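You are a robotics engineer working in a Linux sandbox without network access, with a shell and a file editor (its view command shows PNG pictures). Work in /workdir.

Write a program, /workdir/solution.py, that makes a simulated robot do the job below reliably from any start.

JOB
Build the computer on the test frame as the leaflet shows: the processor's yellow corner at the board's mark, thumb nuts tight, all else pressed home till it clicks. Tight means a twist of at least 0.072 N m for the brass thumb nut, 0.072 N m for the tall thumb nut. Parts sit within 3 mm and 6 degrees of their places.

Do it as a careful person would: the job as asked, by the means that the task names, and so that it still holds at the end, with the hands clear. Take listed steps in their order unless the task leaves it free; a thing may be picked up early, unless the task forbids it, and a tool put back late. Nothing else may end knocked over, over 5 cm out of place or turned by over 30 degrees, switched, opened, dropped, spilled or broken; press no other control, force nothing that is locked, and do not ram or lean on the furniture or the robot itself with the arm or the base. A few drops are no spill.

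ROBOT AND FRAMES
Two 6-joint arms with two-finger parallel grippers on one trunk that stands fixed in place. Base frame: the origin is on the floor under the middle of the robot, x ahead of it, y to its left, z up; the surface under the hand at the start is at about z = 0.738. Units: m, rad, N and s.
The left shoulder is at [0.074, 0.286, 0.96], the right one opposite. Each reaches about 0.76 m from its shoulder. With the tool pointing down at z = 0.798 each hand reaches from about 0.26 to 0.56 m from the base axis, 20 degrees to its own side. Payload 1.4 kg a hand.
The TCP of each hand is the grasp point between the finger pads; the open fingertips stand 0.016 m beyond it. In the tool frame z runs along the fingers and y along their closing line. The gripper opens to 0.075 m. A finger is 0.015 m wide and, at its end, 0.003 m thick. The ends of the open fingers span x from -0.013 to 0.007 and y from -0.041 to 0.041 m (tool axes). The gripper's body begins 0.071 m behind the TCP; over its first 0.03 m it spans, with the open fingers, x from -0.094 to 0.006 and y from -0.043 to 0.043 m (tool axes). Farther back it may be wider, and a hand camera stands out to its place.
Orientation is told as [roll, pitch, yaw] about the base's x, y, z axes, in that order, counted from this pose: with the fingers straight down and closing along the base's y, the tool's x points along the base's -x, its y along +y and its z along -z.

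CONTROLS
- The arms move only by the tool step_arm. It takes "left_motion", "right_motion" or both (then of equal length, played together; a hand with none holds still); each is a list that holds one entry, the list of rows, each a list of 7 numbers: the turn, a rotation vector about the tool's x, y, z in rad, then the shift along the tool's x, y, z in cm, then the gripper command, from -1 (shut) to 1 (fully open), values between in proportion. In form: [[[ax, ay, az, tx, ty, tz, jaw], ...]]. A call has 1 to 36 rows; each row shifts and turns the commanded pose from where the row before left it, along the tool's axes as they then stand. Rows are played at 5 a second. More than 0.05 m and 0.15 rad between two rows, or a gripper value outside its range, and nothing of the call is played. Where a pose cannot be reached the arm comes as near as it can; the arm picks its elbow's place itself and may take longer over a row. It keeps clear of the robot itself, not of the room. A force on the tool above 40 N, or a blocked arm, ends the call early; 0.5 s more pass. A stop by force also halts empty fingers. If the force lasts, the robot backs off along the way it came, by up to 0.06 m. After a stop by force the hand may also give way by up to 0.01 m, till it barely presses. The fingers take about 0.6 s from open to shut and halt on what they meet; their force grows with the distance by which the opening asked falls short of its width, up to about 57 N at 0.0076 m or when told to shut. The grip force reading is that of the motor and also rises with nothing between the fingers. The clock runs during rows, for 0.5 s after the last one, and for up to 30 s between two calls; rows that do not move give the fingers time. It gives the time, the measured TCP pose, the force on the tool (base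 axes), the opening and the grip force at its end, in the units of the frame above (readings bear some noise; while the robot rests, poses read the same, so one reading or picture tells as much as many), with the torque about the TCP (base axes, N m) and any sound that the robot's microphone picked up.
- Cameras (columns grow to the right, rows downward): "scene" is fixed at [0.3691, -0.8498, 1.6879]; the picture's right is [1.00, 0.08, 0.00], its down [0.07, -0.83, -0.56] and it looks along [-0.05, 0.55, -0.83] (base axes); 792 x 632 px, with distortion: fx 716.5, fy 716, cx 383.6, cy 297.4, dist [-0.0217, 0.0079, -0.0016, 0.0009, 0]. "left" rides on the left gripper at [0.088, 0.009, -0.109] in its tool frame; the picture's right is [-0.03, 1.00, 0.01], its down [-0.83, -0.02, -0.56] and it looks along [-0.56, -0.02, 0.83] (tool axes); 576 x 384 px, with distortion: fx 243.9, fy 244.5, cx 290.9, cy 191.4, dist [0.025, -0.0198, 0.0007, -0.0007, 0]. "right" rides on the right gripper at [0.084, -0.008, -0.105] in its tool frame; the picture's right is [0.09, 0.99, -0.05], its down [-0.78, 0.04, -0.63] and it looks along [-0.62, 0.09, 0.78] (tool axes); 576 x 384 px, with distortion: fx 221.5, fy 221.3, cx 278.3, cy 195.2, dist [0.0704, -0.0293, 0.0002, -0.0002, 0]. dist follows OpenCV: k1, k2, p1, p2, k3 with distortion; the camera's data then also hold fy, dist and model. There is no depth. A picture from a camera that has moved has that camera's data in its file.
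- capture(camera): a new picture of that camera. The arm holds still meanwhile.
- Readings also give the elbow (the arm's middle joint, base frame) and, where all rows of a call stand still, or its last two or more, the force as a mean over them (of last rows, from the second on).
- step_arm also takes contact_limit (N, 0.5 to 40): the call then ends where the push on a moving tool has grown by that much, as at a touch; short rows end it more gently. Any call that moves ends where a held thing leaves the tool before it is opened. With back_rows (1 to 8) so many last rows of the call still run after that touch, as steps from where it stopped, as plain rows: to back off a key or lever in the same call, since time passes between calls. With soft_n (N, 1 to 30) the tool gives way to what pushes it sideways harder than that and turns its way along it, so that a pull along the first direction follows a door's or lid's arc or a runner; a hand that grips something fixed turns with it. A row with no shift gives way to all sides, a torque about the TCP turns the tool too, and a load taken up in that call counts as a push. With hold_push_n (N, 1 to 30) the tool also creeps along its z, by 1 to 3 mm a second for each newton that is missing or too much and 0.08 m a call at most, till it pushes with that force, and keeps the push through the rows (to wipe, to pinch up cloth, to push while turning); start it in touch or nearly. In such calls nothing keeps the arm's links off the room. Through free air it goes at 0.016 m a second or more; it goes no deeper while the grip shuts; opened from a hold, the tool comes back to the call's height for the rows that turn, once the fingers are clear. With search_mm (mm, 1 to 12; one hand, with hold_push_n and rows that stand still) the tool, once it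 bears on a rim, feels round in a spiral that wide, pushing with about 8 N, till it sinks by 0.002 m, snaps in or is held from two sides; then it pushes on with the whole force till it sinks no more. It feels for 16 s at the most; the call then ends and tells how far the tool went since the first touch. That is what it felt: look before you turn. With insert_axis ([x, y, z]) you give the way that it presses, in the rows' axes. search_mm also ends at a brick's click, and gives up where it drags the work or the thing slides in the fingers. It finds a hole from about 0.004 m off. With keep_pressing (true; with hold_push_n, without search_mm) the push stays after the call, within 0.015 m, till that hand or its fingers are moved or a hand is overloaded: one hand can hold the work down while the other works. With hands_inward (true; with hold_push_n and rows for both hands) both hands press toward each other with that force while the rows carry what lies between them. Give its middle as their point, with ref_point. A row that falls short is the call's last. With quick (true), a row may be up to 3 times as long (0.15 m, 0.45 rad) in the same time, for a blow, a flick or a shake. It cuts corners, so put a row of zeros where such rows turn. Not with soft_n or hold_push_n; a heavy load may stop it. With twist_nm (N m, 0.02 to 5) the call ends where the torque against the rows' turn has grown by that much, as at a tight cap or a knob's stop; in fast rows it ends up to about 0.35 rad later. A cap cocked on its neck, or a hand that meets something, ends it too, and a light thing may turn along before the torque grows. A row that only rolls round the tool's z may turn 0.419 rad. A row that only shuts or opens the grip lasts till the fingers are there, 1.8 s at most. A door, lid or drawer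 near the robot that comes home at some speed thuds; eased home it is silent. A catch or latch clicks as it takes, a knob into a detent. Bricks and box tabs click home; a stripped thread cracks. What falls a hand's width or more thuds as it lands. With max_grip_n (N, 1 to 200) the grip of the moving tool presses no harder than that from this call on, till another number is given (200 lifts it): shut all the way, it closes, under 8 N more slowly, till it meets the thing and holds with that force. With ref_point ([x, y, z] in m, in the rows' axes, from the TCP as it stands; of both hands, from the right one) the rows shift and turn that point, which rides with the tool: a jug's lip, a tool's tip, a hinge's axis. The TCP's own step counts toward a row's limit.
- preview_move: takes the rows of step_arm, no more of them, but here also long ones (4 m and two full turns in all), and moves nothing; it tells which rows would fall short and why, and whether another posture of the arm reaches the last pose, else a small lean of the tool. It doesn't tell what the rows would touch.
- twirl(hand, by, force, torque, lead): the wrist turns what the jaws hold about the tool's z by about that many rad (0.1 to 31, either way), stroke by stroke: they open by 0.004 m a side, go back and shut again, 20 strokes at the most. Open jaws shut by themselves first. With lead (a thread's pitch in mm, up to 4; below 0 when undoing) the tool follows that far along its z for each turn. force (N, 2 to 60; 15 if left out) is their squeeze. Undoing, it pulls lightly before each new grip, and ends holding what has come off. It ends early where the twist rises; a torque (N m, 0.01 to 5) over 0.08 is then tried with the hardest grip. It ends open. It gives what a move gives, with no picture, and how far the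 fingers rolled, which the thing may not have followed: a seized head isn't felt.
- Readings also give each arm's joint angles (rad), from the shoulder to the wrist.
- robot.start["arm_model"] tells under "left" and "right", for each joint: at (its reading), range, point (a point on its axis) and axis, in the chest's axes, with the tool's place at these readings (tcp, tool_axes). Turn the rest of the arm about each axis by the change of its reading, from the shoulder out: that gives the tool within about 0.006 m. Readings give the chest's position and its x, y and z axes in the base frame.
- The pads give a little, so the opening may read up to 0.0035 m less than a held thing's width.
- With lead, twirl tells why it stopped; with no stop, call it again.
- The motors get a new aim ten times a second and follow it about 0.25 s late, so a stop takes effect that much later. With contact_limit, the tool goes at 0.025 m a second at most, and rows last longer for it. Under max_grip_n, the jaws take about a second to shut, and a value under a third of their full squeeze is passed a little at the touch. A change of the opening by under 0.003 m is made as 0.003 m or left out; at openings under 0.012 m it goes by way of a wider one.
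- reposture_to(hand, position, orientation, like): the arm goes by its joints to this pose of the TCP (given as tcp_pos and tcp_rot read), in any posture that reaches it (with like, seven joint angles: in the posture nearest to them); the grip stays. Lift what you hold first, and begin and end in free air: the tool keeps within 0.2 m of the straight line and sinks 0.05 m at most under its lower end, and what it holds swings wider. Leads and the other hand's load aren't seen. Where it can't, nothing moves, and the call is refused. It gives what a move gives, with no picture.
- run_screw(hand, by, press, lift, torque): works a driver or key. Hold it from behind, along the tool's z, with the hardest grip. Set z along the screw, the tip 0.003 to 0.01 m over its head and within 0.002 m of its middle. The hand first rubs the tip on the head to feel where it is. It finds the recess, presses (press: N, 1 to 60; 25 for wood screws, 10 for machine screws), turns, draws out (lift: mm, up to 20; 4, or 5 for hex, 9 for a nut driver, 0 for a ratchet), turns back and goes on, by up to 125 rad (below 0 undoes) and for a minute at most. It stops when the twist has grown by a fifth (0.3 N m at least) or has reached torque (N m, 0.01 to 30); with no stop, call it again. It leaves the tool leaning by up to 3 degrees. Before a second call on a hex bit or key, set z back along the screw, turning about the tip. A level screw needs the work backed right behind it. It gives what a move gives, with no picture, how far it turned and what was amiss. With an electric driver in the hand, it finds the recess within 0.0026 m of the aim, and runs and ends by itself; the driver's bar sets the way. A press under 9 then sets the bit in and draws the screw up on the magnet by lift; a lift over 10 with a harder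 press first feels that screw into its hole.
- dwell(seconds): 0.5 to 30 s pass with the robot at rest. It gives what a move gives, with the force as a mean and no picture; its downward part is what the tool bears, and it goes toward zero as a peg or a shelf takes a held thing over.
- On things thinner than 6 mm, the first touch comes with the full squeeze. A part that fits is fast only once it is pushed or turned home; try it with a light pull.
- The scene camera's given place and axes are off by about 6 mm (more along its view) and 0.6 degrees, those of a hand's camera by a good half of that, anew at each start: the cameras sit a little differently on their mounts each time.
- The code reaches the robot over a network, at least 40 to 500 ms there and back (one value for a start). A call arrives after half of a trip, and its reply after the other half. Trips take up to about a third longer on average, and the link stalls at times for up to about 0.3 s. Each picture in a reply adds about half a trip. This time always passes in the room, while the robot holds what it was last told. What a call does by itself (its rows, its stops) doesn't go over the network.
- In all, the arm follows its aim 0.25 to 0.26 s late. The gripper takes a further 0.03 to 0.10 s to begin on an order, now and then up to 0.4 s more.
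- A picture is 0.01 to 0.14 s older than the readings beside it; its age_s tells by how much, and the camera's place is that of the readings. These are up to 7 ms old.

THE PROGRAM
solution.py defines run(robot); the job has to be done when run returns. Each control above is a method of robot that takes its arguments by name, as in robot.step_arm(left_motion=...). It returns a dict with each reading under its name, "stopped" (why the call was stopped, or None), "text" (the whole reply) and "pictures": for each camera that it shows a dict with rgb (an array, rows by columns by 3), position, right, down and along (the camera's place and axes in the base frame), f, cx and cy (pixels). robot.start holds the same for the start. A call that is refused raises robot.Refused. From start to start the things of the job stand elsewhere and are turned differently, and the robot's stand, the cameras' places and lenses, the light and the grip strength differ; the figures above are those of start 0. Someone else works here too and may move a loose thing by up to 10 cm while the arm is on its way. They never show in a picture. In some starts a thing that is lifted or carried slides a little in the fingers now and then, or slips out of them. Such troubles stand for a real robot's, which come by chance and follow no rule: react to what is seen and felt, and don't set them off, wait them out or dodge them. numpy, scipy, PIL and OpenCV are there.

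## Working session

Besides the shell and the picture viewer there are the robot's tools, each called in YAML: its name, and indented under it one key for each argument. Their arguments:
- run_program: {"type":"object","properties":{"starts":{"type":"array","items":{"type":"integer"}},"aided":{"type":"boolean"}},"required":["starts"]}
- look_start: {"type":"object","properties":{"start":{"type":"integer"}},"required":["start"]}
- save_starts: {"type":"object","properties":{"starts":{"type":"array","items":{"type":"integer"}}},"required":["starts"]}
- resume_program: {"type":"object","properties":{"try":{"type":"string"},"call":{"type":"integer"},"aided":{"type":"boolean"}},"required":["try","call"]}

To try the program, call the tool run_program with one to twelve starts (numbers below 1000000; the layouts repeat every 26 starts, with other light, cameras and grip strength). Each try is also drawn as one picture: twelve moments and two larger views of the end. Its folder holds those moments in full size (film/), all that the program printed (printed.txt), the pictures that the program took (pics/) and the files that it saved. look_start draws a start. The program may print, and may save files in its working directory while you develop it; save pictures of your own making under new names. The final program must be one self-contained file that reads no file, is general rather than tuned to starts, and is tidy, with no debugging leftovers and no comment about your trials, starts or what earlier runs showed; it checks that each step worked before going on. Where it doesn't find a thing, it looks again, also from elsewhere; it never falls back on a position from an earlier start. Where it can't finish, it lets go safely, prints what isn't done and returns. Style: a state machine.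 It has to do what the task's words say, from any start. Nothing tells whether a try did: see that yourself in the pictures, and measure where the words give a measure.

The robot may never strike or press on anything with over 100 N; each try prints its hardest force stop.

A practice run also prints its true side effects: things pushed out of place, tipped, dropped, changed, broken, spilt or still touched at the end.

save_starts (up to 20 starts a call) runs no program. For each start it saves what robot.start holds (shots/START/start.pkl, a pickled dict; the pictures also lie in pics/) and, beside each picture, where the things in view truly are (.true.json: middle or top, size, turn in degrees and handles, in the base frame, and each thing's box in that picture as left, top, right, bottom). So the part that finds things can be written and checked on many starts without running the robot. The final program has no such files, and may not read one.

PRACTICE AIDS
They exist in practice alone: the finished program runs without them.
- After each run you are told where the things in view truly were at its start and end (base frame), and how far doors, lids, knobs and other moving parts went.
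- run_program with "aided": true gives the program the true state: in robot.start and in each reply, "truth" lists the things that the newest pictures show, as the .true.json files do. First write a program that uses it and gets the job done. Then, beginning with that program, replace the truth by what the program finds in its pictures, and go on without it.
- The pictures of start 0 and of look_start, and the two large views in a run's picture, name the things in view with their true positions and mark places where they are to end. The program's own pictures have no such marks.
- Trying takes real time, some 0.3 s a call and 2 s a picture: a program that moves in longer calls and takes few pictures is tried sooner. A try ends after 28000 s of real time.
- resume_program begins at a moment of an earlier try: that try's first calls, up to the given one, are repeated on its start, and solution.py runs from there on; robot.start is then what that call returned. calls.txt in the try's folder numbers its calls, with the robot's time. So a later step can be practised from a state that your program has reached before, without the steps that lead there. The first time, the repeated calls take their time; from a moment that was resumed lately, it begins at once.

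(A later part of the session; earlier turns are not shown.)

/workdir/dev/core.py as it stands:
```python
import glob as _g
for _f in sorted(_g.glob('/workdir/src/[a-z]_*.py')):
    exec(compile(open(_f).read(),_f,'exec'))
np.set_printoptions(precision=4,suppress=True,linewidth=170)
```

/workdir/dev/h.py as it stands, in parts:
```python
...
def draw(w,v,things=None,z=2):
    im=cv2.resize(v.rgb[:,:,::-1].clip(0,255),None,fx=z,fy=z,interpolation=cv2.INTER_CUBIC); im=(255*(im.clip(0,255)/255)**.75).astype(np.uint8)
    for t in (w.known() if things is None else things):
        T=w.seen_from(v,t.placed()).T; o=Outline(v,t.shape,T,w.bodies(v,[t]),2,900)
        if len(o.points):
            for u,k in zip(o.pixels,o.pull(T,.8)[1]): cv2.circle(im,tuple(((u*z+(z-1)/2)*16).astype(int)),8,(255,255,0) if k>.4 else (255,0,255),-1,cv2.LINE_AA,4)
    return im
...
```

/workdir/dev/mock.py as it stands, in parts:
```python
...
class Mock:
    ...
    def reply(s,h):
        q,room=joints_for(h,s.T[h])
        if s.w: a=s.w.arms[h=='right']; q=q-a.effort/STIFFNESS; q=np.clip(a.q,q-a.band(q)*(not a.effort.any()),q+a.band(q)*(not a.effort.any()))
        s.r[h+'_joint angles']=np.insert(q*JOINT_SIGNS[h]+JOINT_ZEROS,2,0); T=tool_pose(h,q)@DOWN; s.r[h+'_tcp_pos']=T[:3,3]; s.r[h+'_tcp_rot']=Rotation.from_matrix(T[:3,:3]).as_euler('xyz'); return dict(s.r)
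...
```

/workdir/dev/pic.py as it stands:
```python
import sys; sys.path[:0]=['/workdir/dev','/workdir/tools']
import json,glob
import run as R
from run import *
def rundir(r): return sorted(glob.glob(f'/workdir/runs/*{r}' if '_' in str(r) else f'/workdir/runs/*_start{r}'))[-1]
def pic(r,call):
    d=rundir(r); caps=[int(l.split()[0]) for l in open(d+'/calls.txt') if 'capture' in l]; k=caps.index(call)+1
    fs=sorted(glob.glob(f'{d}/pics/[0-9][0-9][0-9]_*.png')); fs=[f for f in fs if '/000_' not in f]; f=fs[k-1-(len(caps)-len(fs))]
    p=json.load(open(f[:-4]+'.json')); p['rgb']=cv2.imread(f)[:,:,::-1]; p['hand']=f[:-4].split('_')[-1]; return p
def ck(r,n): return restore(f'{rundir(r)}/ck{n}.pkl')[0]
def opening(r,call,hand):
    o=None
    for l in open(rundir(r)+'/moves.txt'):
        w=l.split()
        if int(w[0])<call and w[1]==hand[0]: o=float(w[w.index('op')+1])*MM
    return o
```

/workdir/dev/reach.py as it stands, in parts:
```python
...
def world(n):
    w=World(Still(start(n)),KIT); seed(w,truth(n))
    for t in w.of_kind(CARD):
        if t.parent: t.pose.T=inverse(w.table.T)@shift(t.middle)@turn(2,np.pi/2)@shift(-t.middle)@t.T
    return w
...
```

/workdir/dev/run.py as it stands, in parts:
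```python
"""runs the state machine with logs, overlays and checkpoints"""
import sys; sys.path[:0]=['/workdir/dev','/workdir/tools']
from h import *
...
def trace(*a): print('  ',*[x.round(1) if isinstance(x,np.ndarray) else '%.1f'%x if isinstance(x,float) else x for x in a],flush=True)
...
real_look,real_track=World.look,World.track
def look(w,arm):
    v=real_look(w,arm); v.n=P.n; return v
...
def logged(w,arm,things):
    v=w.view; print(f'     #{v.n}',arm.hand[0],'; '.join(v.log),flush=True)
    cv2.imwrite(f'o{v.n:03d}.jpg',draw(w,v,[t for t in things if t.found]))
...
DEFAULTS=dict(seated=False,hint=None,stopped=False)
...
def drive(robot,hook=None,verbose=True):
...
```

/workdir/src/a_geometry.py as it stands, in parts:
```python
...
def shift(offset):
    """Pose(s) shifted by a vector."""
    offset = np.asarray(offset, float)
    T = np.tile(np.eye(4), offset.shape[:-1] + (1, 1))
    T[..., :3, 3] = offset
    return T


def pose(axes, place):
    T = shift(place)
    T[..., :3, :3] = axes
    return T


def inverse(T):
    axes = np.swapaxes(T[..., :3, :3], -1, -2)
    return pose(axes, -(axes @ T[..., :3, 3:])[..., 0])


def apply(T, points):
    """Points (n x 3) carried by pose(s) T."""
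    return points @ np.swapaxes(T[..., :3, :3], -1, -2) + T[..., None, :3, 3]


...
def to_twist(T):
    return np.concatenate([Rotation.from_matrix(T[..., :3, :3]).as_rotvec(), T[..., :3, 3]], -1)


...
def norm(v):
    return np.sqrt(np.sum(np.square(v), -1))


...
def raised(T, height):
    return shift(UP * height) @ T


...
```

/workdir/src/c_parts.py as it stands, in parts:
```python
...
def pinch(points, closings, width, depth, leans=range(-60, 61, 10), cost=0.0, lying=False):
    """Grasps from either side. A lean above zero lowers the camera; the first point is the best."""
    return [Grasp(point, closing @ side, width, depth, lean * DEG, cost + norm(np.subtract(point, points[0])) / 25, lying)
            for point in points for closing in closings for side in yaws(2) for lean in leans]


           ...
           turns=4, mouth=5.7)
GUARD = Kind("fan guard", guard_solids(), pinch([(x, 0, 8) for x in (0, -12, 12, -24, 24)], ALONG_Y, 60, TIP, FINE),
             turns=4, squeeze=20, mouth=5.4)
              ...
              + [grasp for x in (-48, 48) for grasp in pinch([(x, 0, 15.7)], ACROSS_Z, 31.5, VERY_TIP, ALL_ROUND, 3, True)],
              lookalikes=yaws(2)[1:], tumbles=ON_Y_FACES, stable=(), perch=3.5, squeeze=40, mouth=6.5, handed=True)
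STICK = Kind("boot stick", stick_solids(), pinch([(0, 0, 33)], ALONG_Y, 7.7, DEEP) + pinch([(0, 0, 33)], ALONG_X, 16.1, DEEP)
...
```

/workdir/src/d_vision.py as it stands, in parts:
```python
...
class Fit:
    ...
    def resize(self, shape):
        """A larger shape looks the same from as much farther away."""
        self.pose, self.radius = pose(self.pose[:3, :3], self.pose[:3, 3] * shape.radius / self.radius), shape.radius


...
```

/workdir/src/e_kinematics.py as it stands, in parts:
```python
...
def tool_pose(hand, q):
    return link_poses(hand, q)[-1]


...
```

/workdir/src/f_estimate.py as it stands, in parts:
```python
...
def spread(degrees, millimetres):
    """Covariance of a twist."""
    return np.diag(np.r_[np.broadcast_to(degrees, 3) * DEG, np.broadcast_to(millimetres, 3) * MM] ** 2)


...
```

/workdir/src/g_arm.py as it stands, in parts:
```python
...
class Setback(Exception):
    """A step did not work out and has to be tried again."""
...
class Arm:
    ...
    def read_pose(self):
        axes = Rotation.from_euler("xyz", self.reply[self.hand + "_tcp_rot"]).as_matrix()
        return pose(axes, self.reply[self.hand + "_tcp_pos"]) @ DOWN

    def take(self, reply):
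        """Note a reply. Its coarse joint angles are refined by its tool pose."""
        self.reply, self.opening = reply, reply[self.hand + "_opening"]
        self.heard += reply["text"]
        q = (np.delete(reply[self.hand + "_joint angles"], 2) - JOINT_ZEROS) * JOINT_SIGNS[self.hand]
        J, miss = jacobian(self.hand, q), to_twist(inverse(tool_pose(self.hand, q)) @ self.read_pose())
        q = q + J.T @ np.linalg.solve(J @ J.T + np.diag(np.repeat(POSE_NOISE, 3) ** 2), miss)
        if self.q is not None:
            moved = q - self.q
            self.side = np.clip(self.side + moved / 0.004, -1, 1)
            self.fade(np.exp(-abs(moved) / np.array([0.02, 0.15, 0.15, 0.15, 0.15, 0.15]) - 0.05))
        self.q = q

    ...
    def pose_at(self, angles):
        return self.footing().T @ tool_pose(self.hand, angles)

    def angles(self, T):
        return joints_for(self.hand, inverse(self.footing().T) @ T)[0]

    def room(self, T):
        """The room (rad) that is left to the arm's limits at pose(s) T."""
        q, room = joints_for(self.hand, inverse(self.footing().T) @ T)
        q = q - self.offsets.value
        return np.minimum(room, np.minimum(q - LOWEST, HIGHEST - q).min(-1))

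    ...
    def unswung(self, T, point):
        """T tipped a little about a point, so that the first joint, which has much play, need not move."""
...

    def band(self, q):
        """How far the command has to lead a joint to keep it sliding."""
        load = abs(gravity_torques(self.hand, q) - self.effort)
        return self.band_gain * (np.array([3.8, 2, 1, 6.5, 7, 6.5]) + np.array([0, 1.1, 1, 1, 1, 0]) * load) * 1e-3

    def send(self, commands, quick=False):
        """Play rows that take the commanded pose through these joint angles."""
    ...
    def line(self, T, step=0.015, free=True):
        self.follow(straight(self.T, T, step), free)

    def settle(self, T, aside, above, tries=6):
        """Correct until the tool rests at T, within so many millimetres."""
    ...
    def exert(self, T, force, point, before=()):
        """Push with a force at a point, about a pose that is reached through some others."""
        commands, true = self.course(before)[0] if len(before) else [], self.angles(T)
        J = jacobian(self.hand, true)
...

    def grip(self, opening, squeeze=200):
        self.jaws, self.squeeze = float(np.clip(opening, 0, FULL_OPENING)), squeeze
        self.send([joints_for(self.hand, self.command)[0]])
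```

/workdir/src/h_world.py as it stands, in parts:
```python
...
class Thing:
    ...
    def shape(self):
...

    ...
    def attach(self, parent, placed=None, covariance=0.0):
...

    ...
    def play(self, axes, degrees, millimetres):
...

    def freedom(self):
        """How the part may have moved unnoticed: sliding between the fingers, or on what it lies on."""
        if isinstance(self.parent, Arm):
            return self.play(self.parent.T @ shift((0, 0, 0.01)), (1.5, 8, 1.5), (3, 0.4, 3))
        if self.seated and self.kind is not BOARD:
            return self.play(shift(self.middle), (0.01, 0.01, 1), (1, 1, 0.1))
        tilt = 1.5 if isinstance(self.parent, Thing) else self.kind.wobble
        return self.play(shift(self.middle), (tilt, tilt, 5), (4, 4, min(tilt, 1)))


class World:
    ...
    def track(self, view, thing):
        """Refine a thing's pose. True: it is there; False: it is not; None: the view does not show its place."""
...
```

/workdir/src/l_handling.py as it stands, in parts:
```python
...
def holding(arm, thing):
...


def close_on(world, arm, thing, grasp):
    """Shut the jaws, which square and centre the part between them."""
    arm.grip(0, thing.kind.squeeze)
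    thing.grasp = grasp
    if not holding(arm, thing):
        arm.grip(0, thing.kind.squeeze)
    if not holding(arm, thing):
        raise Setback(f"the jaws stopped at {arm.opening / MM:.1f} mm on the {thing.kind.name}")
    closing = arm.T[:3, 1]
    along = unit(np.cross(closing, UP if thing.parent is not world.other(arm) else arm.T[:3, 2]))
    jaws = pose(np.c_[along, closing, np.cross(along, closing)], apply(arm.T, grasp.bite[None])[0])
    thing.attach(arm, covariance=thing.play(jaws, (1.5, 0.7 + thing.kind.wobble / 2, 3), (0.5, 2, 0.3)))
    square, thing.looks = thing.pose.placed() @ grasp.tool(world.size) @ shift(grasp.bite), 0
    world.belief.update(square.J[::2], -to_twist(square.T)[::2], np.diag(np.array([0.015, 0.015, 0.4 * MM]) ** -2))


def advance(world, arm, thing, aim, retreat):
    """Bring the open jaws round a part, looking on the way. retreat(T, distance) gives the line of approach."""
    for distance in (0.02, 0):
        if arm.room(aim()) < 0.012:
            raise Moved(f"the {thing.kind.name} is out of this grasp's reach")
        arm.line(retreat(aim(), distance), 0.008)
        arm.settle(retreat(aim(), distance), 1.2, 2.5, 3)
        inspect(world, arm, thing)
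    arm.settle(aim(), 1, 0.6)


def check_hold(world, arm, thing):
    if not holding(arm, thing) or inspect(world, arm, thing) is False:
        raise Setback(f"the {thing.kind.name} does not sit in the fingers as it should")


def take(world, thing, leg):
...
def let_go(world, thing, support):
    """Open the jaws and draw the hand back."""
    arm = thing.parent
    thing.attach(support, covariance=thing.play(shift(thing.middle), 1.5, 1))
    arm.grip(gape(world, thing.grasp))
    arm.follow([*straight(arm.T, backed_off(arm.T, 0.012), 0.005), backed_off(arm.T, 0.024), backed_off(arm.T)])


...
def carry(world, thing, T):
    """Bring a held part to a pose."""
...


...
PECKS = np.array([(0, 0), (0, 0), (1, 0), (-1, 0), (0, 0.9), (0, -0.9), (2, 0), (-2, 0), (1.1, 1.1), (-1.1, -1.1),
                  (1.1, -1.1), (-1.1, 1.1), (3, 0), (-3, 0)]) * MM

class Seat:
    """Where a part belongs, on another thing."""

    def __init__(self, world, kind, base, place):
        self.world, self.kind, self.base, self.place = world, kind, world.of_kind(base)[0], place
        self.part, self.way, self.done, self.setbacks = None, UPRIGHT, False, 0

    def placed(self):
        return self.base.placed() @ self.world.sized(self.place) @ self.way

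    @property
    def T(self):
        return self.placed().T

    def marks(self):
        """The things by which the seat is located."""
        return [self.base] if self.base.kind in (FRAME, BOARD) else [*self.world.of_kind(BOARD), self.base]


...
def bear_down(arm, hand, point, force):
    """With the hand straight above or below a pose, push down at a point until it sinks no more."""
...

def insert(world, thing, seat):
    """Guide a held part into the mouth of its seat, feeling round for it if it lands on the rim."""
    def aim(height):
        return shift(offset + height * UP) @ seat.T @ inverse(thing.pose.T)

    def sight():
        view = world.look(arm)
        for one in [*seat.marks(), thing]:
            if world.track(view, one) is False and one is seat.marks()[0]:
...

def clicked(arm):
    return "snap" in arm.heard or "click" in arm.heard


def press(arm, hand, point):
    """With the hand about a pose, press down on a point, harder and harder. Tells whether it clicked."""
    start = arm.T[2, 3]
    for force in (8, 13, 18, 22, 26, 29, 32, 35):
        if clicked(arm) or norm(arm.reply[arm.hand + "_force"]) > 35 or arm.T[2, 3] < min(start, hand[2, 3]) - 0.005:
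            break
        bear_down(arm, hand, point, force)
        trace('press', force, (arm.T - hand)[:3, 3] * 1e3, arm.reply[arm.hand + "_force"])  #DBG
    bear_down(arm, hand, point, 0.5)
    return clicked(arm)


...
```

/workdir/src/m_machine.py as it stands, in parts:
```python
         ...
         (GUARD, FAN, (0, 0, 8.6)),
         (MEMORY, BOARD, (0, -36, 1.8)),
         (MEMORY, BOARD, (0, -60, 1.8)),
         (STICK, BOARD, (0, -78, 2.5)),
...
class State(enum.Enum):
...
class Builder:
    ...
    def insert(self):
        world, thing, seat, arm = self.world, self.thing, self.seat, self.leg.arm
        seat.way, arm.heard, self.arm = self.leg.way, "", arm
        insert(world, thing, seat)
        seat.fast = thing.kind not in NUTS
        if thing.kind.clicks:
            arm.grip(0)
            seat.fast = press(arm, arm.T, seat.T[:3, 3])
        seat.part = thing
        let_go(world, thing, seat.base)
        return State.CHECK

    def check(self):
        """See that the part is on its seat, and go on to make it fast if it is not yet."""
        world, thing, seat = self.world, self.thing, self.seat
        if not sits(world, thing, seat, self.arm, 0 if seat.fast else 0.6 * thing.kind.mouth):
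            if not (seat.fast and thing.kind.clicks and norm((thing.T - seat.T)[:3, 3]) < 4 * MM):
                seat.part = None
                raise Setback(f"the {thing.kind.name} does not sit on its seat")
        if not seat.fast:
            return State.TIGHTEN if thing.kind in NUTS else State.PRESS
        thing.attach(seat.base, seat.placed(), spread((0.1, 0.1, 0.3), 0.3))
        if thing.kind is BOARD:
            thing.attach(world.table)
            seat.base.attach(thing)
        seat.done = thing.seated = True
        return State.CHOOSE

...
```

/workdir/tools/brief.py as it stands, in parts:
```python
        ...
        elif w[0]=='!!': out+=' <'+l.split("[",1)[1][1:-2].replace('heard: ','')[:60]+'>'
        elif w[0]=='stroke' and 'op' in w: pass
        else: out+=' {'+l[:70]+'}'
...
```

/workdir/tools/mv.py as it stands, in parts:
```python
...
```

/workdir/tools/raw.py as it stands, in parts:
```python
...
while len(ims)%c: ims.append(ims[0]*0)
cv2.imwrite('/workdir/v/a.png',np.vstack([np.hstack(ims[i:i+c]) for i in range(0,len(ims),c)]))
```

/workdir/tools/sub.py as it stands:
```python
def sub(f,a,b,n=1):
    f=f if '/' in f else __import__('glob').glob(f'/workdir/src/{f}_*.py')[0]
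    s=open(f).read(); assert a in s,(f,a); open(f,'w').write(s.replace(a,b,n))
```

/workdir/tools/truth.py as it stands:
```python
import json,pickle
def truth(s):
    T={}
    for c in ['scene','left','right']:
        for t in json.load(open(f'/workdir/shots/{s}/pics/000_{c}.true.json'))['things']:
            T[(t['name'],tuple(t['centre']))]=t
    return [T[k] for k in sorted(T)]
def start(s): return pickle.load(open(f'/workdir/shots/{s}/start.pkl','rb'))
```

```bash
cd /workdir && grep -v '^$' $(ls -d runs/* | tail -1)/printed.txt | cut -c1-400; python tools/mv.py 044_start16 408 430 | cut -d F -f1
```

```text
resume (np.float64(0.15600000000000705), '/workdir/runs/033_start16/ck405.pkl', 405)
q [ 0.67  1.06 -0.75 -0.85  0.23  0.48] [ 5. 21.  8.  6.  7.  6.]
mode 0 
 ( -1.4,2.1,5.4 > -1.7,1.1,6.2 3° )( -0.7,1.7,5.3 > -4.3,3.4,5.7 8° )( -2.6,0.8,4.2 > 1.0,-1.7,5.4 5° )
 ( -1.0,-0.9,5.5 > -4.2,0.1,5.8 1° )( 0.0,0.1,7.4 > 0.1,-3.1,7.3 2° )( -2.2,0.3,6.7 > -2.3,1.5,7.1 )
 ( -0.3,0.5,7.3 > -1.1,-0.4,7.2 )( -0.3,-0.6,6.5 > -0.5,0.1,7.4 )( 1.1,0.2,5.5 > 1.0,2.0,6.4 )
mode 1 
 ( 0.5,1.7,7.3 > -0.4,0.3,7.6 5° )( -2.0,-0.0,6.5 > -1.6,1.3,6.9 )( -1.9,1.8,7.0 > -2.1,2.0,6.6 )
 ( -2.1,0.8,6.9 > -2.1,1.2,6.7 )( -2.7,-1.1,5.8 > -1.3,-1.0,5.6 )( -1.4,-0.9,5.7 > -0.8,-0.9,5.8 )
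 ( -0.5,-1.0,4.0 > -0.3,-0.3,4.2 )( -1.1,-0.7,4.1 > -1.3,-0.7,3.9 )( -1.1,-0.7,4.2 > -1.4,-0.6,3.9 )
END @448 t687 real109 
q [ 0.673  1.061 -0.751 -0.854  0.225  0.48 ]
409 0.0 0.0 0.0 dq 0 0 0 0 0 0 lag -6 15 -2 -6 12 -6 
411 -5.0 4.0 -4.2 dq 2 5 6 6 54 108 lag -4 35 11 11 -6 -3 
413 -5.2 5.8 -4.7 dq 2 5 -7 6 13 51 lag -4 34 13 13 -5 -3 
415 -1.5 4.2 -5.1 dq -2 -12 30 -48 -44 -136 lag 0 39 6 9 -5 4 
417 -3.1 3.4 -4.4 dq -1 -12 20 1 26 92 lag 0 38 6 20 -5 -4 
419 0.5 5.4 -3.5 dq -1 32 -66 35 -5 -23 lag -1 34 18 8 -7 5 
421 -3.4 7.0 -4.2 dq 1 6 -12 22 26 37 lag -2 31 27 -4 -6 0 
423 -1.2 7.2 -4.0 dq 0 6 -11 -1 -10 -14 lag -2 40 11 7 -5 6 
425 -0.0 7.2 -4.7 dq -2 15 -28 19 5 11 lag 0 36 17 0 -5 -3 
427 1.0 8.2 -5.3 dq -1 -18 44 -45 2 -12 lag 0 34 19 5 -9 3 
429 0.6 7.9 9.1 dq 2 -10 -38 48 -6 5 lag 0 -17 -14 7 -5 5 
430 0.4 8.1 -3.9 dq 0 -12 79 -80 -2 -18 lag -1 36 16 15 -6 3 
```

```bash
cd /workdir && cat > dev/replay.py <<'E'
"""replay(run, ckrun, first, last): yields (builder, arm, view, call) for each picture of a run"""
import sys; sys.path[:0]=['/workdir/dev']
from pic import *
def replay(r,ckr,n0,n1):
    b=ck(ckr,n0); w=b.world; d=rundir(r)
    for o in w.things+w.arms+b.seats+[b]:
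        for k,v in DEFAULTS.items(): o.__dict__.setdefault(k,v)
    for s in b.seats:
        if s.done and s.part: s.part.seated=True
    mv={int(l.split()[0]):l.split() for l in open(d+'/moves.txt')}
    for l in open(d+'/calls.txt'):
        n=int(l.split()[0])
        if not n0<n<=n1: continue
        if 'capture' in l:
            p=pic(r,n); arm=w.arms[p['hand']=='right']; arm.capture=lambda:p; yield b,arm,real_look(w,arm),n
        elif n in mv:
            m=mv[n]; arm=w.arms[m[1]=='r']; h=arm.hand; q=np.array(m[3:9],float)/1e3; T=tool_pose(h,q)@DOWN
            arm.take({'text':'',h+'_opening':float(m[m.index('op')+1])*MM,h+'_joint angles':np.insert(q*JOINT_SIGNS[h]+JOINT_ZEROS,2,0),h+'_tcp_pos':T[:3,3],h+'_tcp_rot':Rotation.from_matrix(T[:3,:3]).as_euler('xyz')})
def tw(A,B): x=to_twist(inverse(A)@B); return '(%.1f %.1f %.1f|%.1f %.1f %.1f)'%(*x[:3]/DEG,*x[3:]/MM)
E
cat > /tmp/r.py <<'E'
import sys; sys.path[:0]=['/workdir/dev']
from replay import *
P0=None; ims=[]
for b,arm,v,n in replay('044_start16','033_start16',405,420):
    w=b.world; L=[*b.seat.marks(),b.thing]; P0=P0 or [t.pose.T for t in L]; o=''
    for t,p in zip(L,P0): r=w.track(v,t); o+=' q%d s%d L%d '%(w.last[0].quality*100,w.last[1],w.last[0].length)+tw(p,t.pose.T)
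    print(n,o)
    if n in(410,414): ims.append(draw(w,v,L)[170:420,430:760])
cv2.imwrite('/workdir/v/a.png',cv2.resize(np.hstack(ims),None,fx=1.8,fy=1.8))
E
python /tmp/r.py
```

```text
408  q65 s11 L1352 (-0.1 0.1 -0.1|-0.1 -0.1 -0.4) q64 s64 L352 (-0.0 0.0 -0.2|0.9 -1.2 -0.2) q60 s105 L893 (-0.4 0.3 0.2|-0.8 0.2 -0.6)
410  q66 s3 L1387 (-0.1 0.1 -0.1|0.1 -0.2 -0.3) q57 s35 L157 (0.2 -0.0 6.9|-1.9 -1.4 -0.3) q64 s9 L947 (-0.4 0.1 0.2|-0.7 0.2 -0.6)
412  q64 s26 L1393 (-0.1 0.2 -0.2|0.1 -0.4 -0.6) q59 s26 L148 (0.3 -0.0 11.0|-3.4 -1.6 -0.9) q67 s24 L880 (-0.3 0.5 0.3|-0.4 0.3 -0.4)
414  q65 s6 L1256 (-0.1 0.2 -0.1|-0.3 -0.5 -0.7) q54 s52 L130 (0.2 -0.0 7.2|-1.1 1.3 -1.6) q70 s1 L879 (-0.3 0.5 0.3|-0.4 0.3 -0.4)
416  q62 s75 L1477 (-0.2 0.2 -0.2|1.6 -0.7 -0.8) q53 s24 L154 (0.3 -0.0 8.9|-3.0 0.2 -1.8) q66 s3 L875 (-0.3 0.5 0.3|-0.4 0.3 -0.4)
418  q63 s22 L1413 (-0.3 0.2 -0.2|-0.5 0.0 -0.9) q48 s36 L60 (0.3 -0.0 9.3|-2.9 0.4 -1.8) q68 s2 L870 (-0.3 0.5 0.3|-0.4 0.3 -0.3)
420  q62 s3 L1382 (-0.4 0.2 -0.1|-0.8 -0.2 -0.9) q59 s15 L166 (0.3 -0.0 9.8|-3.6 2.1 -1.7) q67 s2 L858 (-0.3 0.5 0.3|-0.4 0.3 -0.3)
```

View /workdir/v/a.png

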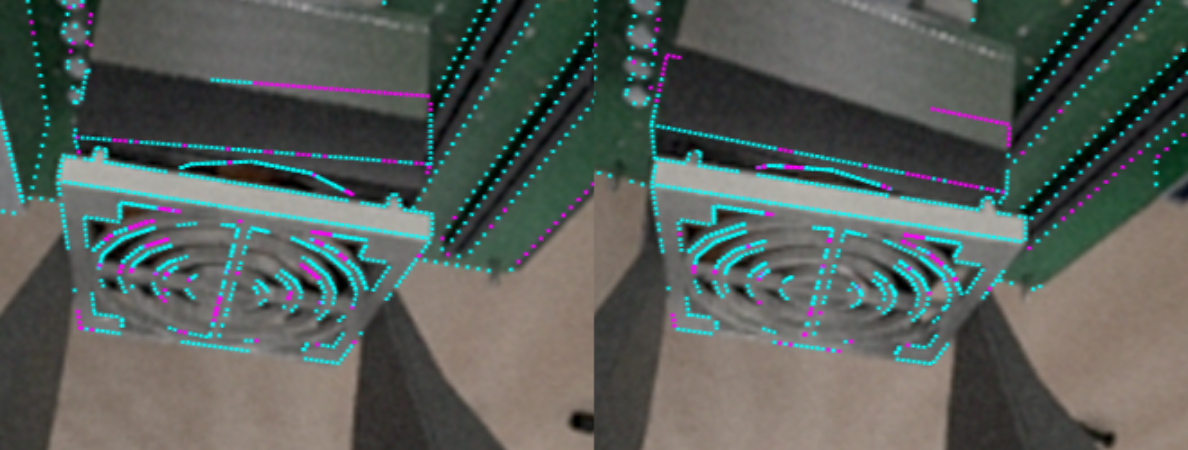

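```bash
cd /workdir && python tools/mv.py 033_start6 147 156 | cut -d F -f1; cat > /tmp/r.py <<'E'
import sys; sys.path[:0]=['/workdir/dev']
from replay import *
for b,arm,v,n in replay('033_start6','033_start6',146,160):
    w=b.world; t=b.thing; tip=lambda T:(apply(inverse(T),np.array([[0,0,.016]]))[0]*1e3).round(1)
    a=tip(inverse(arm.T)@t.T)
    if n>=155: t.pose.T=inverse(t.parent.T)@arm.T@last
    w.track(v,t); last=inverse(arm.T)@t.T
    print(n,a,'fit',tip(arm.mount.T@w.last[0].pose),'after',tip(last),'q%d s%d'%(w.last[0].quality*100,w.last[1]))
E
python /tmp/r.py
```

```text
q [-0.376  0.677 -0.013 -0.697 -0.04   0.497]
147 0.0 0.0 0.0 dq 0 0 0 0 0 0 lag -2 13 10 -8 -10 -10 
149 -0.8 -1.1 -26.0 dq -3 52 25 -69 -2 -5 lag -3 6 18 -18 -9 -7 
151 -1.2 -0.7 -45.1 dq 0 35 24 -60 1 0 lag -3 9 16 -18 -10 -8 
153 -2.4 -1.1 -47.8 dq -1 1 11 -14 -3 -2 lag -2 8 5 -4 -7 -6 
155 -3.1 -0.5 -19.9 dq 1 -55 -28 86 -1 -3 lag -3 -22 -9 9 -5 -3 Traceback (most recent call last):
  File "/tmp/r.py", line 8, in <module>
    print(n,a,'fit',tip(arm.mount.T@w.last[0].pose),'after',tip(last),'q%d s%d'%(w.last[0].quality*100,w.last[1]))
                                    ^^^^^^^^^^^^^^
AttributeError: 'NoneType' object has no attribute 'pose'
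```

```bash
cd /workdir && cat > /tmp/e.py <<'E'
import sys; sys.path[:0]=['/workdir/tools']
from sub import sub
sub('h',"""            return self.play(shift(self.middle), (0.01, 0.01, 1), (1, 1, 0.1))""","""            return self.play(shift(self.middle), 0.01, (0.15, 0.15, 0.01))""")
sub('m',"spread((0.1, 0.1, 0.3), 0.3))","spread((0.05, 0.05, 0.4), (0.6, 0.6, 0.3) if thing.kind in (BOARD, SINK) else 0.25))")
sub('c',"pinch([(x, 0, 8) for x in (0, -12, 12, -24, 24)], ALONG_Y, 60, TIP, FINE)","pinch([(x, 0, 8) for x in (0, -12, 12, -24, 24)], ALONG_Y, 60, VERY_TIP, FINE)")
sub('m',"(0, -36, 1.8)","(0, -36, 2.6)"); sub('m',"(0, -60, 1.8)","(0, -60, 2.6)"); sub('c',"squeeze=40, mouth=6.5, handed","squeeze=40, mouth=6, handed")
sub('g','''    def band(self, q):''','''    def nodded(self, T, heights):
        """T raised by the second joint alone, which leaves the others at rest."""
        reach = norm((T[:3, 3] - SHOULDER[self.hand])[:2])
        return self.pose_at(self.angles(T) - np.outer(heights, np.eye(6)[1]) / reach)

    def band(self, q):''')
sub('g','''    def grip(self''','''    def relax(self):
        """Take the strain out of the joints, so that a jolt does not move them."""
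        self.effort = np.zeros(6)
        self.send([self.q + self.bias])

    def grip(self''')
sub('l','''    arm.grip(0, thing.kind.squeeze)
    thing.grasp = grasp''','''    arm.relax()
    arm.grip(0, thing.kind.squeeze)
    thing.grasp = grasp''')
sub('l','''    thing.attach(support, covariance''','''    arm.relax()
    thing.attach(support, covariance''')
sub('l','''    bear_down(arm, hand, point, 0.5)
''','''    bear_down(arm, hand, point, 2)
''')
sub('l',"self.part, self.way, self.done, self.setbacks = None, UPRIGHT, False, 0","self.part, self.way, self.fast, self.done, self.setbacks = None, UPRIGHT, False, False, 0")
s=open('/workdir/src/l_handling.py').read()
a=s.index("PECKS = "); b=s.index("class Seat")
s=s[:a]+'''PECKS = [np.array([np.cos(2.4 * k), np.sin(2.4 * k), 0]) * 0.45 * MM * max(k - 2, 0) ** 0.5 * bool(k % 5) for k in range(28)]


'''+s[b:]
a=s.index("def insert("); b=s.index("def clicked(")
s=s[:a]+'''def peck(arm, hand, point):
    """Lift the hand a little, bring it down at a pose, and push lightly."""
    if arm.T[2, 3] < hand[2, 3] - 0.002:
        arm.line(raised(arm.T, hand[2, 3] + 0.003 - arm.T[2, 3]), 0.003, free=False)
    hand = arm.unswung(hand, point)
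    way = [*arm.nodded(arm.T, [max(hand[2, 3] + 0.004 - arm.T[2, 3], 0)]), *arm.nodded(hand, np.array([5, 5, 3, 1, -0.5, -2]) * MM)]
    arm.exert(way[-1], -1.5 * UP, point, way)
    bear_down(arm, hand, point, 4)


def overhang(thing):
    """How far the fingertips reach below a held part."""
    return -apply(inverse(thing.pose.T), np.array([(-6.5, 0, END), (6.5, 0, END)]) * MM)[:, 2].min()


def insert(world, thing, seat):
    """Guide a held part into its seat, feeling round for it if it lands on the rim, and press it home."""
    def aim(height, offset=0.0):
        return shift(offset + height * UP) @ seat.T @ inverse(thing.pose.T)

    def sight():
        view = world.look(arm)
        for one in [*seat.marks(), thing]:
            if world.track(view, one) is False and one is seat.marks()[0]:
                raise Setback(f"the {one.kind.name} does not show where it was")
        logged(world, arm, [*seat.marks(), thing])  #DBG
        if not holding(arm, thing) or arm.room(np.array([aim(0), aim(mouth + 0.003)])).min() < 0.008:
            raise Setback(f"the {thing.kind.name} has slid too far in the fingers")
        return (thing.T - seat.T)[:3, 3]

    arm, mouth, drift = thing.parent, thing.kind.mouth * world.size, np.zeros(3)
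    carry(world, thing, raised(seat.T, mouth + 0.016))
    sight()
    arm.line(aim(mouth + 0.005 + 0.02 * thing.shape.radius), 0.002)
    sight()
    for count, spot in enumerate(PECKS):
        peck(arm, aim(mouth, spot + drift), seat.T[:3, 3])
        miss = sight()
        trace('peck', *spot[:2] * 1e3, to_twist(inverse(seat.T) @ thing.T) * 1e3)  #DBG
        likely = miss[2] < mouth - 1.2 * MM or (count % 3 == 2 and norm(miss[:2]) < 0.8 * MM)
        if thing.kind.clicks and likely and norm(miss[:2]) < 2.5 * MM:
            arm.grip(0)
            press(arm, arm.T, seat.T[:3, 3])
            miss = sight()
        if clicked(arm) or (miss[2] < max(mouth - 2.5 * MM, 1.3 * MM) and norm(miss[:2]) < 2.5 * MM):
            return
        if miss[2] < overhang(thing) + 1 * MM and norm(miss[:2]) < 0.7 * MM:
            return
        drift = np.clip(drift + 0.4 * (spot - miss) * (1, 1, 0), -2 * MM, 2 * MM)
    raise Setback(f"the {thing.kind.name} does not go into its seat")


'''+s[b:]
open('/workdir/src/l_handling.py','w').write(s)
sub('m','''        seat.fast = thing.kind not in NUTS
        if thing.kind.clicks:
            arm.grip(0)
            seat.fast = press(arm, arm.T, seat.T[:3, 3])
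        seat.part = thing
''','''        seat.part, seat.fast = thing, clicked(arm) if thing.kind.clicks else thing.kind not in NUTS
''')
sub('l',"(8, 13, 18, 22, 26, 29, 32, 35)","(9, 15, 20, 24, 27, 30, 33)")
sub('l',"""    check_hold(world, arm, thing)


def let_go""","""    check_hold(world, arm, thing)
    trace('held', (apply(inverse(thing.pose.T), leg.grasp.bite[None])[0] - leg.grasp.point * world.size) @ thing.T[:3, :3].T * 1e3)  #DBG


def let_go""")
sub('l',"""    arm.settle(aim(), 1, 0.6)""","""    arm.settle(arm.unswung(aim(), thing.middle), 1, 0.7, 4)""")
E
python /tmp/e.py; cat > solution.py <<'E'
import sys; sys.path[:0]=['/workdir/dev']
from run import *
def hook(b,state):
    if state is State.CHOOSE:
        for s in b.seats[1:5]+b.seats[8:10]: s.done=True
    if b.seat and b.seat.setbacks>=2 and state is not State.RECOVER: return State.DONE
def run(robot): drive(robot,hook)
E
python dev/mock.py 6 | grep -v '^$' | tail -4
```

```text
@92 t152 real2 SET_DOWN storage module 
@103 t168 real2 PLAN storage module 
@103 t168 real2 FINISH storage module 
END @103 t168 real2 
```

```bash
cd /workdir && sed -i 's/a.band(q)\*(not a.effort.any())/a.band(q)/g' dev/mock.py && python dev/mock.py 6 | grep -v '^$' | tail -3
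```

```text
@256 t449 real9 CHOOSE  
@256 t449 real9 FINISH network card 
END @256 t449 real9 
```

```bash
cd /workdir && cat > /tmp/e.py <<'E'
import sys; sys.path[:0]=['/workdir/tools']
from sub import sub
sub('l',"""'j6 %.3f' % (lag * rate)[5])""","""'j6 %.3f' % (lag * rate)[5], '%.2f' % arm.reply[arm.hand + '_ft_torque'][2])""")
E
python /tmp/e.py; cat > solution.py <<'E'
import sys; sys.path[:0]=['/workdir/dev']
from run import *
def hook(b,state):
    if state is State.TIGHTEN: core.SQ[0]={1:57,2:45,3:35,4:28,8:45,9:57}[b.seats.index(b.seat)]
    if b.seat and b.seat.setbacks>=3 and state is not State.RECOVER: return State.DONE
def run(robot): drive(robot,hook)
E
python dev/mock.py 6 | grep -v '^$' | tail -3; cat > tools/strokes.py <<'E'
import sys,glob,re
for r in sys.argv[1:]:
    d=sorted(glob.glob(f'/workdir/runs/*{r}' if '_' in r else f'/workdir/runs/*_start{r}'))[-1]; o=d[14:]
    for l in open(d+'/printed.txt'):
        w=l.split()
        if w[:1]==['stroke']: o+=' %d/%d%s'%(float(w[6])*100,float(w[8])*100,'*' if abs(float(w[4]))>.15 else '') if 'op' in w else '\n'+' '.join(w[1:])+':'
    print(o)
E
sed -i "s/        elif w\[0\]=='stroke' and/        elif w[0]=='held': out+=' h'+w[-1]\n&/" tools/brief.py
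```

```text
@836 t1691 real25 CHOOSE  
@836 t1691 real25 FINISH network card 
END @836 t1691 real25 
```

```bash
cd /workdir && cat solution.py && wc -l src/* && ls runs | tail -3
```

```text
import sys; sys.path[:0]=['/workdir/dev']
from run import *
def hook(b,state):
    if state is State.TIGHTEN: core.SQ[0]={1:57,2:45,3:35,4:28,8:45,9:57}[b.seats.index(b.seat)]
    if b.seat and b.seat.setbacks>=3 and state is not State.RECOVER: return State.DONE
def run(robot): drive(robot,hook)
   106 src/a_geometry.py
   133 src/b_solids.py
   219 src/c_parts.py
   358 src/d_vision.py
    63 src/e_kinematics.py
   118 src/f_estimate.py
   217 src/g_arm.py
   176 src/h_world.py
   148 src/i_motion.py
   225 src/j_transfer.py
   135 src/k_finding.py
   397 src/l_handling.py
   210 src/m_machine.py
  2505 total
042_start16
043_start16
044_start16
```

run_program:
  starts: [6,11,16]
  aided: true

```text
start 6: the program ran to its end; ended at 1080 s after 533 calls; force stops 0; side effects: none; picture: runs/045_start6/film.png
truly, at the start (base frame, m): test frame middle [0.456, 0.007, 0.766], turned 38.0 degrees; mainboard middle [0.498, 0.291, 0.764], turned -114.0 degrees; processor middle [0.409, -0.463, 0.761], turned -84.0 degrees; heat sink middle [0.68, -0.316, 0.766], turned -75.0 degrees; brass thumb nut middle [0.338, 0.143, 0.755], turned -166.0 degrees; brass thumb nut middle [0.375, 0.195, 0.755], turned -108.0 degrees; brass thumb nut middle [0.367, 0.291, 0.755], turned 96.0 degrees; brass thumb nut middle [0.215, -0.322, 0.755], turned 112.0 degrees; storage module middle [0.282, -0.407, 0.756], turned 78.0 degrees; tall thumb nut middle [0.252, -0.331, 0.755], turned 63.0 degrees; tall thumb nut middle [0.532, 0.425, 0.755], turned -149.0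 degrees; cooling fan middle [0.37, -0.136, 0.756], turned -22.0 degrees; fan guard middle [0.281, -0.183, 0.754], turned -59.0 degrees; memory module middle [0.531, -0.258, 0.768], turned -108.0 degrees; memory module middle [0.561, -0.268, 0.768], turned 72.0 degrees; network card middle [0.418, -0.3, 0.753], turned 33.0 degrees
truly, at the end (base frame, m): test frame middle [0.452, 0.009, 0.766], turned 36.0 degrees; mainboard middle [0.452, 0.01, 0.788], turned 36.0 degrees; processor middle [0.409, -0.463, 0.761], turned -84.0 degrees; heat sink middle [0.68, -0.316, 0.766], turned -75.0 degrees; brass thumb nut middle [0.436, -0.093, 0.784], turned -178.0 degrees; brass thumb nut middle [0.471, 0.446, 0.754], turned 121.0 degrees; brass thumb nut middle [0.554, -0.006, 0.784], turned 107.0 degrees; brass thumb nut middle [0.215, -0.322, 0.755], turned 112.0 degrees; storage module middle [0.282, -0.407, 0.756], turned 78.0 degrees; tall thumb nut middle [0.252, -0.331, 0.755], turned 63.0 degrees; tall thumb nut middle [0.532, 0.425, 0.755], turned -149.0 degrees; cooling fan middle [0.37, -0.136, 0.756], turned -22.0 degrees; fan guard middle [0.281, -0.183, 0.754], turned -59.0 degrees; memory module middle [0.531, -0.258, 0.768], turned -108.0 degrees; memory module middle [0.561, -0.268, 0.768], turned 72.0 degrees; network card middle [0.418, -0.3, 0.753], turned 33.0 degrees

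start 11: the program ran to its end; ended at 293 s after 184 calls; force stops 0; side effects: tc board is still touched; picture: runs/045_start11/film.png
truly, at the start (base frame, m): test frame middle [0.457, -0.063, 0.75], turned 164.0 degrees; mainboard middle [0.605, 0.188, 0.748], turned 175.0 degrees; processor middle [0.289, -0.25, 0.745], turned -82.0 degrees; heat sink middle [0.497, -0.576, 0.75], turned -90.0 degrees; brass thumb nut middle [0.336, 0.039, 0.739], turned -65.0 degrees; brass thumb nut middle [0.294, -0.407, 0.739], turned -142.0 degrees; brass thumb nut middle [0.451, 0.093, 0.739], turned -125.0 degrees; brass thumb nut middle [0.256, -0.319, 0.739], turned -102.0 degrees; storage module middle [0.424, -0.456, 0.74], turned 35.0 degrees; tall thumb nut middle [0.46, 0.268, 0.738], turned 145.0 degrees; tall thumb nut middle [0.363, 0.13, 0.738], turned -146.0 degrees; cooling fan middle [0.373, -0.363, 0.74], turned -53.0 degrees; fan guard middle [0.3, -0.509, 0.737], turned 171.0 degrees; memory module middle [0.518, -0.351, 0.752], turned 102.0 degrees; memory module middle [0.55, -0.344, 0.752], turned 102.0 degrees; network card middle [0.399, -0.219, 0.737], turned -142.0 degrees
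truly, at the end (base frame, m): test frame middle [0.464, -0.066, 0.75], turned 165.0 degrees; mainboard middle [0.101, 0.526, 0.979], turned -122.0 degrees; processor middle [0.289, -0.25, 0.745], turned -82.0 degrees; brass thumb nut middle [0.336, 0.039, 0.739], turned -65.0 degrees; brass thumb nut middle [0.294, -0.407, 0.739], turned -142.0 degrees; brass thumb nut middle [0.451, 0.093, 0.739], turned -125.0 degrees; brass thumb nut middle [0.256, -0.319, 0.739], turned -102.0 degrees; storage module middle [0.424, -0.456, 0.74], turned 35.0 degrees; tall thumb nut middle [0.46, 0.268, 0.738], turned 145.0 degrees; tall thumb nut middle [0.363, 0.13, 0.738], turned -146.0 degrees; cooling fan middle [0.373, -0.363, 0.74], turned -53.0 degrees; fan guard middle [0.3, -0.509, 0.737], turned 171.0 degrees; memory module middle [0.55, -0.344, 0.752], turned 102.0 degrees; network card middle [0.399, -0.219, 0.737], turned -142.0 degrees; chip carrier middle [0.29, -0.244, 0.737], turned -81.0 degrees; slotted stand middle [0.513, -0.352, 0.739], turned -78.0 degrees

start 16: the program ran to its end; ended at 2790 s after 1546 calls; force stops 0; side effects: tc stand tipped; tc stand on the floor; tc memory1 on the floor; tc stick on the floor; tc memory0 is still touched; picture: runs/045_start16/film.png
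truly, at the start (base frame, m): test frame middle [0.505, 0.079, 0.755], turned -109.0 degrees; mainboard middle [0.599, 0.394, 0.753], turned 113.0 degrees; processor middle [0.506, -0.54, 0.752], turned 94.0 degrees; heat sink middle [0.449, -0.127, 0.755], turned -17.0 degrees; brass thumb nut middle [0.346, 0.13, 0.744], turned -39.0 degrees; brass thumb nut middle [0.315, 0.177, 0.744], turned -137.0 degrees; brass thumb nut middle [0.46, 0.387, 0.744], turned 88.0 degrees; brass thumb nut middle [0.315, -0.179, 0.744], turned -25.0 degrees; storage module middle [0.352, -0.315, 0.745], turned -158.0 degrees; tall thumb nut middle [0.417, -0.202, 0.744], turned 18.0 degrees; tall thumb nut middle [0.39, 0.385, 0.744], turned 148.0 degrees; cooling fan middle [0.604, -0.356, 0.745], turned 79.0 degrees; fan guard middle [0.483, -0.373, 0.743], turned -40.0 degrees; memory module middle [0.59, -0.206, 0.757], turned 113.0 degrees; memory module middle [0.619, -0.194, 0.757], turned 113.0 degrees; network card middle [0.321, -0.1, 0.743], turned 91.0 degrees
truly, at the end (base frame, m): test frame middle [0.496, 0.073, 0.755], turned -104.0 degrees; mainboard middle [0.495, 0.073, 0.777], turned -104.0 degrees; heat sink middle [0.507, 0.076, 0.787], turned 76.0 degrees; brass thumb nut middle [0.442, 0.16, 0.773], turned 133.0 degrees; brass thumb nut middle [0.409, 0.02, 0.773], turned -161.0 degrees; brass thumb nut middle [0.563, 0.131, 0.773], turned -151.0 degrees; brass thumb nut middle [0.549, -0.014, 0.773], turned -58.0 degrees; storage module middle [0.495, 0.008, 0.771], turned -104.0 degrees; tall thumb nut middle [0.497, 0.035, 0.793], turned -90.0 degrees; tall thumb nut middle [0.517, 0.116, 0.793], turned 80.0 degrees; cooling fan middle [0.507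, 0.076, 0.805], turned 166.0 degrees; fan guard middle [0.507, 0.076, 0.812], turned -14.0 degrees; memory module middle [0.145, 0.465, 0.946], turned -120.0 degrees; network card middle [0.321, -0.1, 0.743], turned 91.0 degrees; computer leaflet middle [0.799, -0.02, 0.875], turned -98.0 degrees
```

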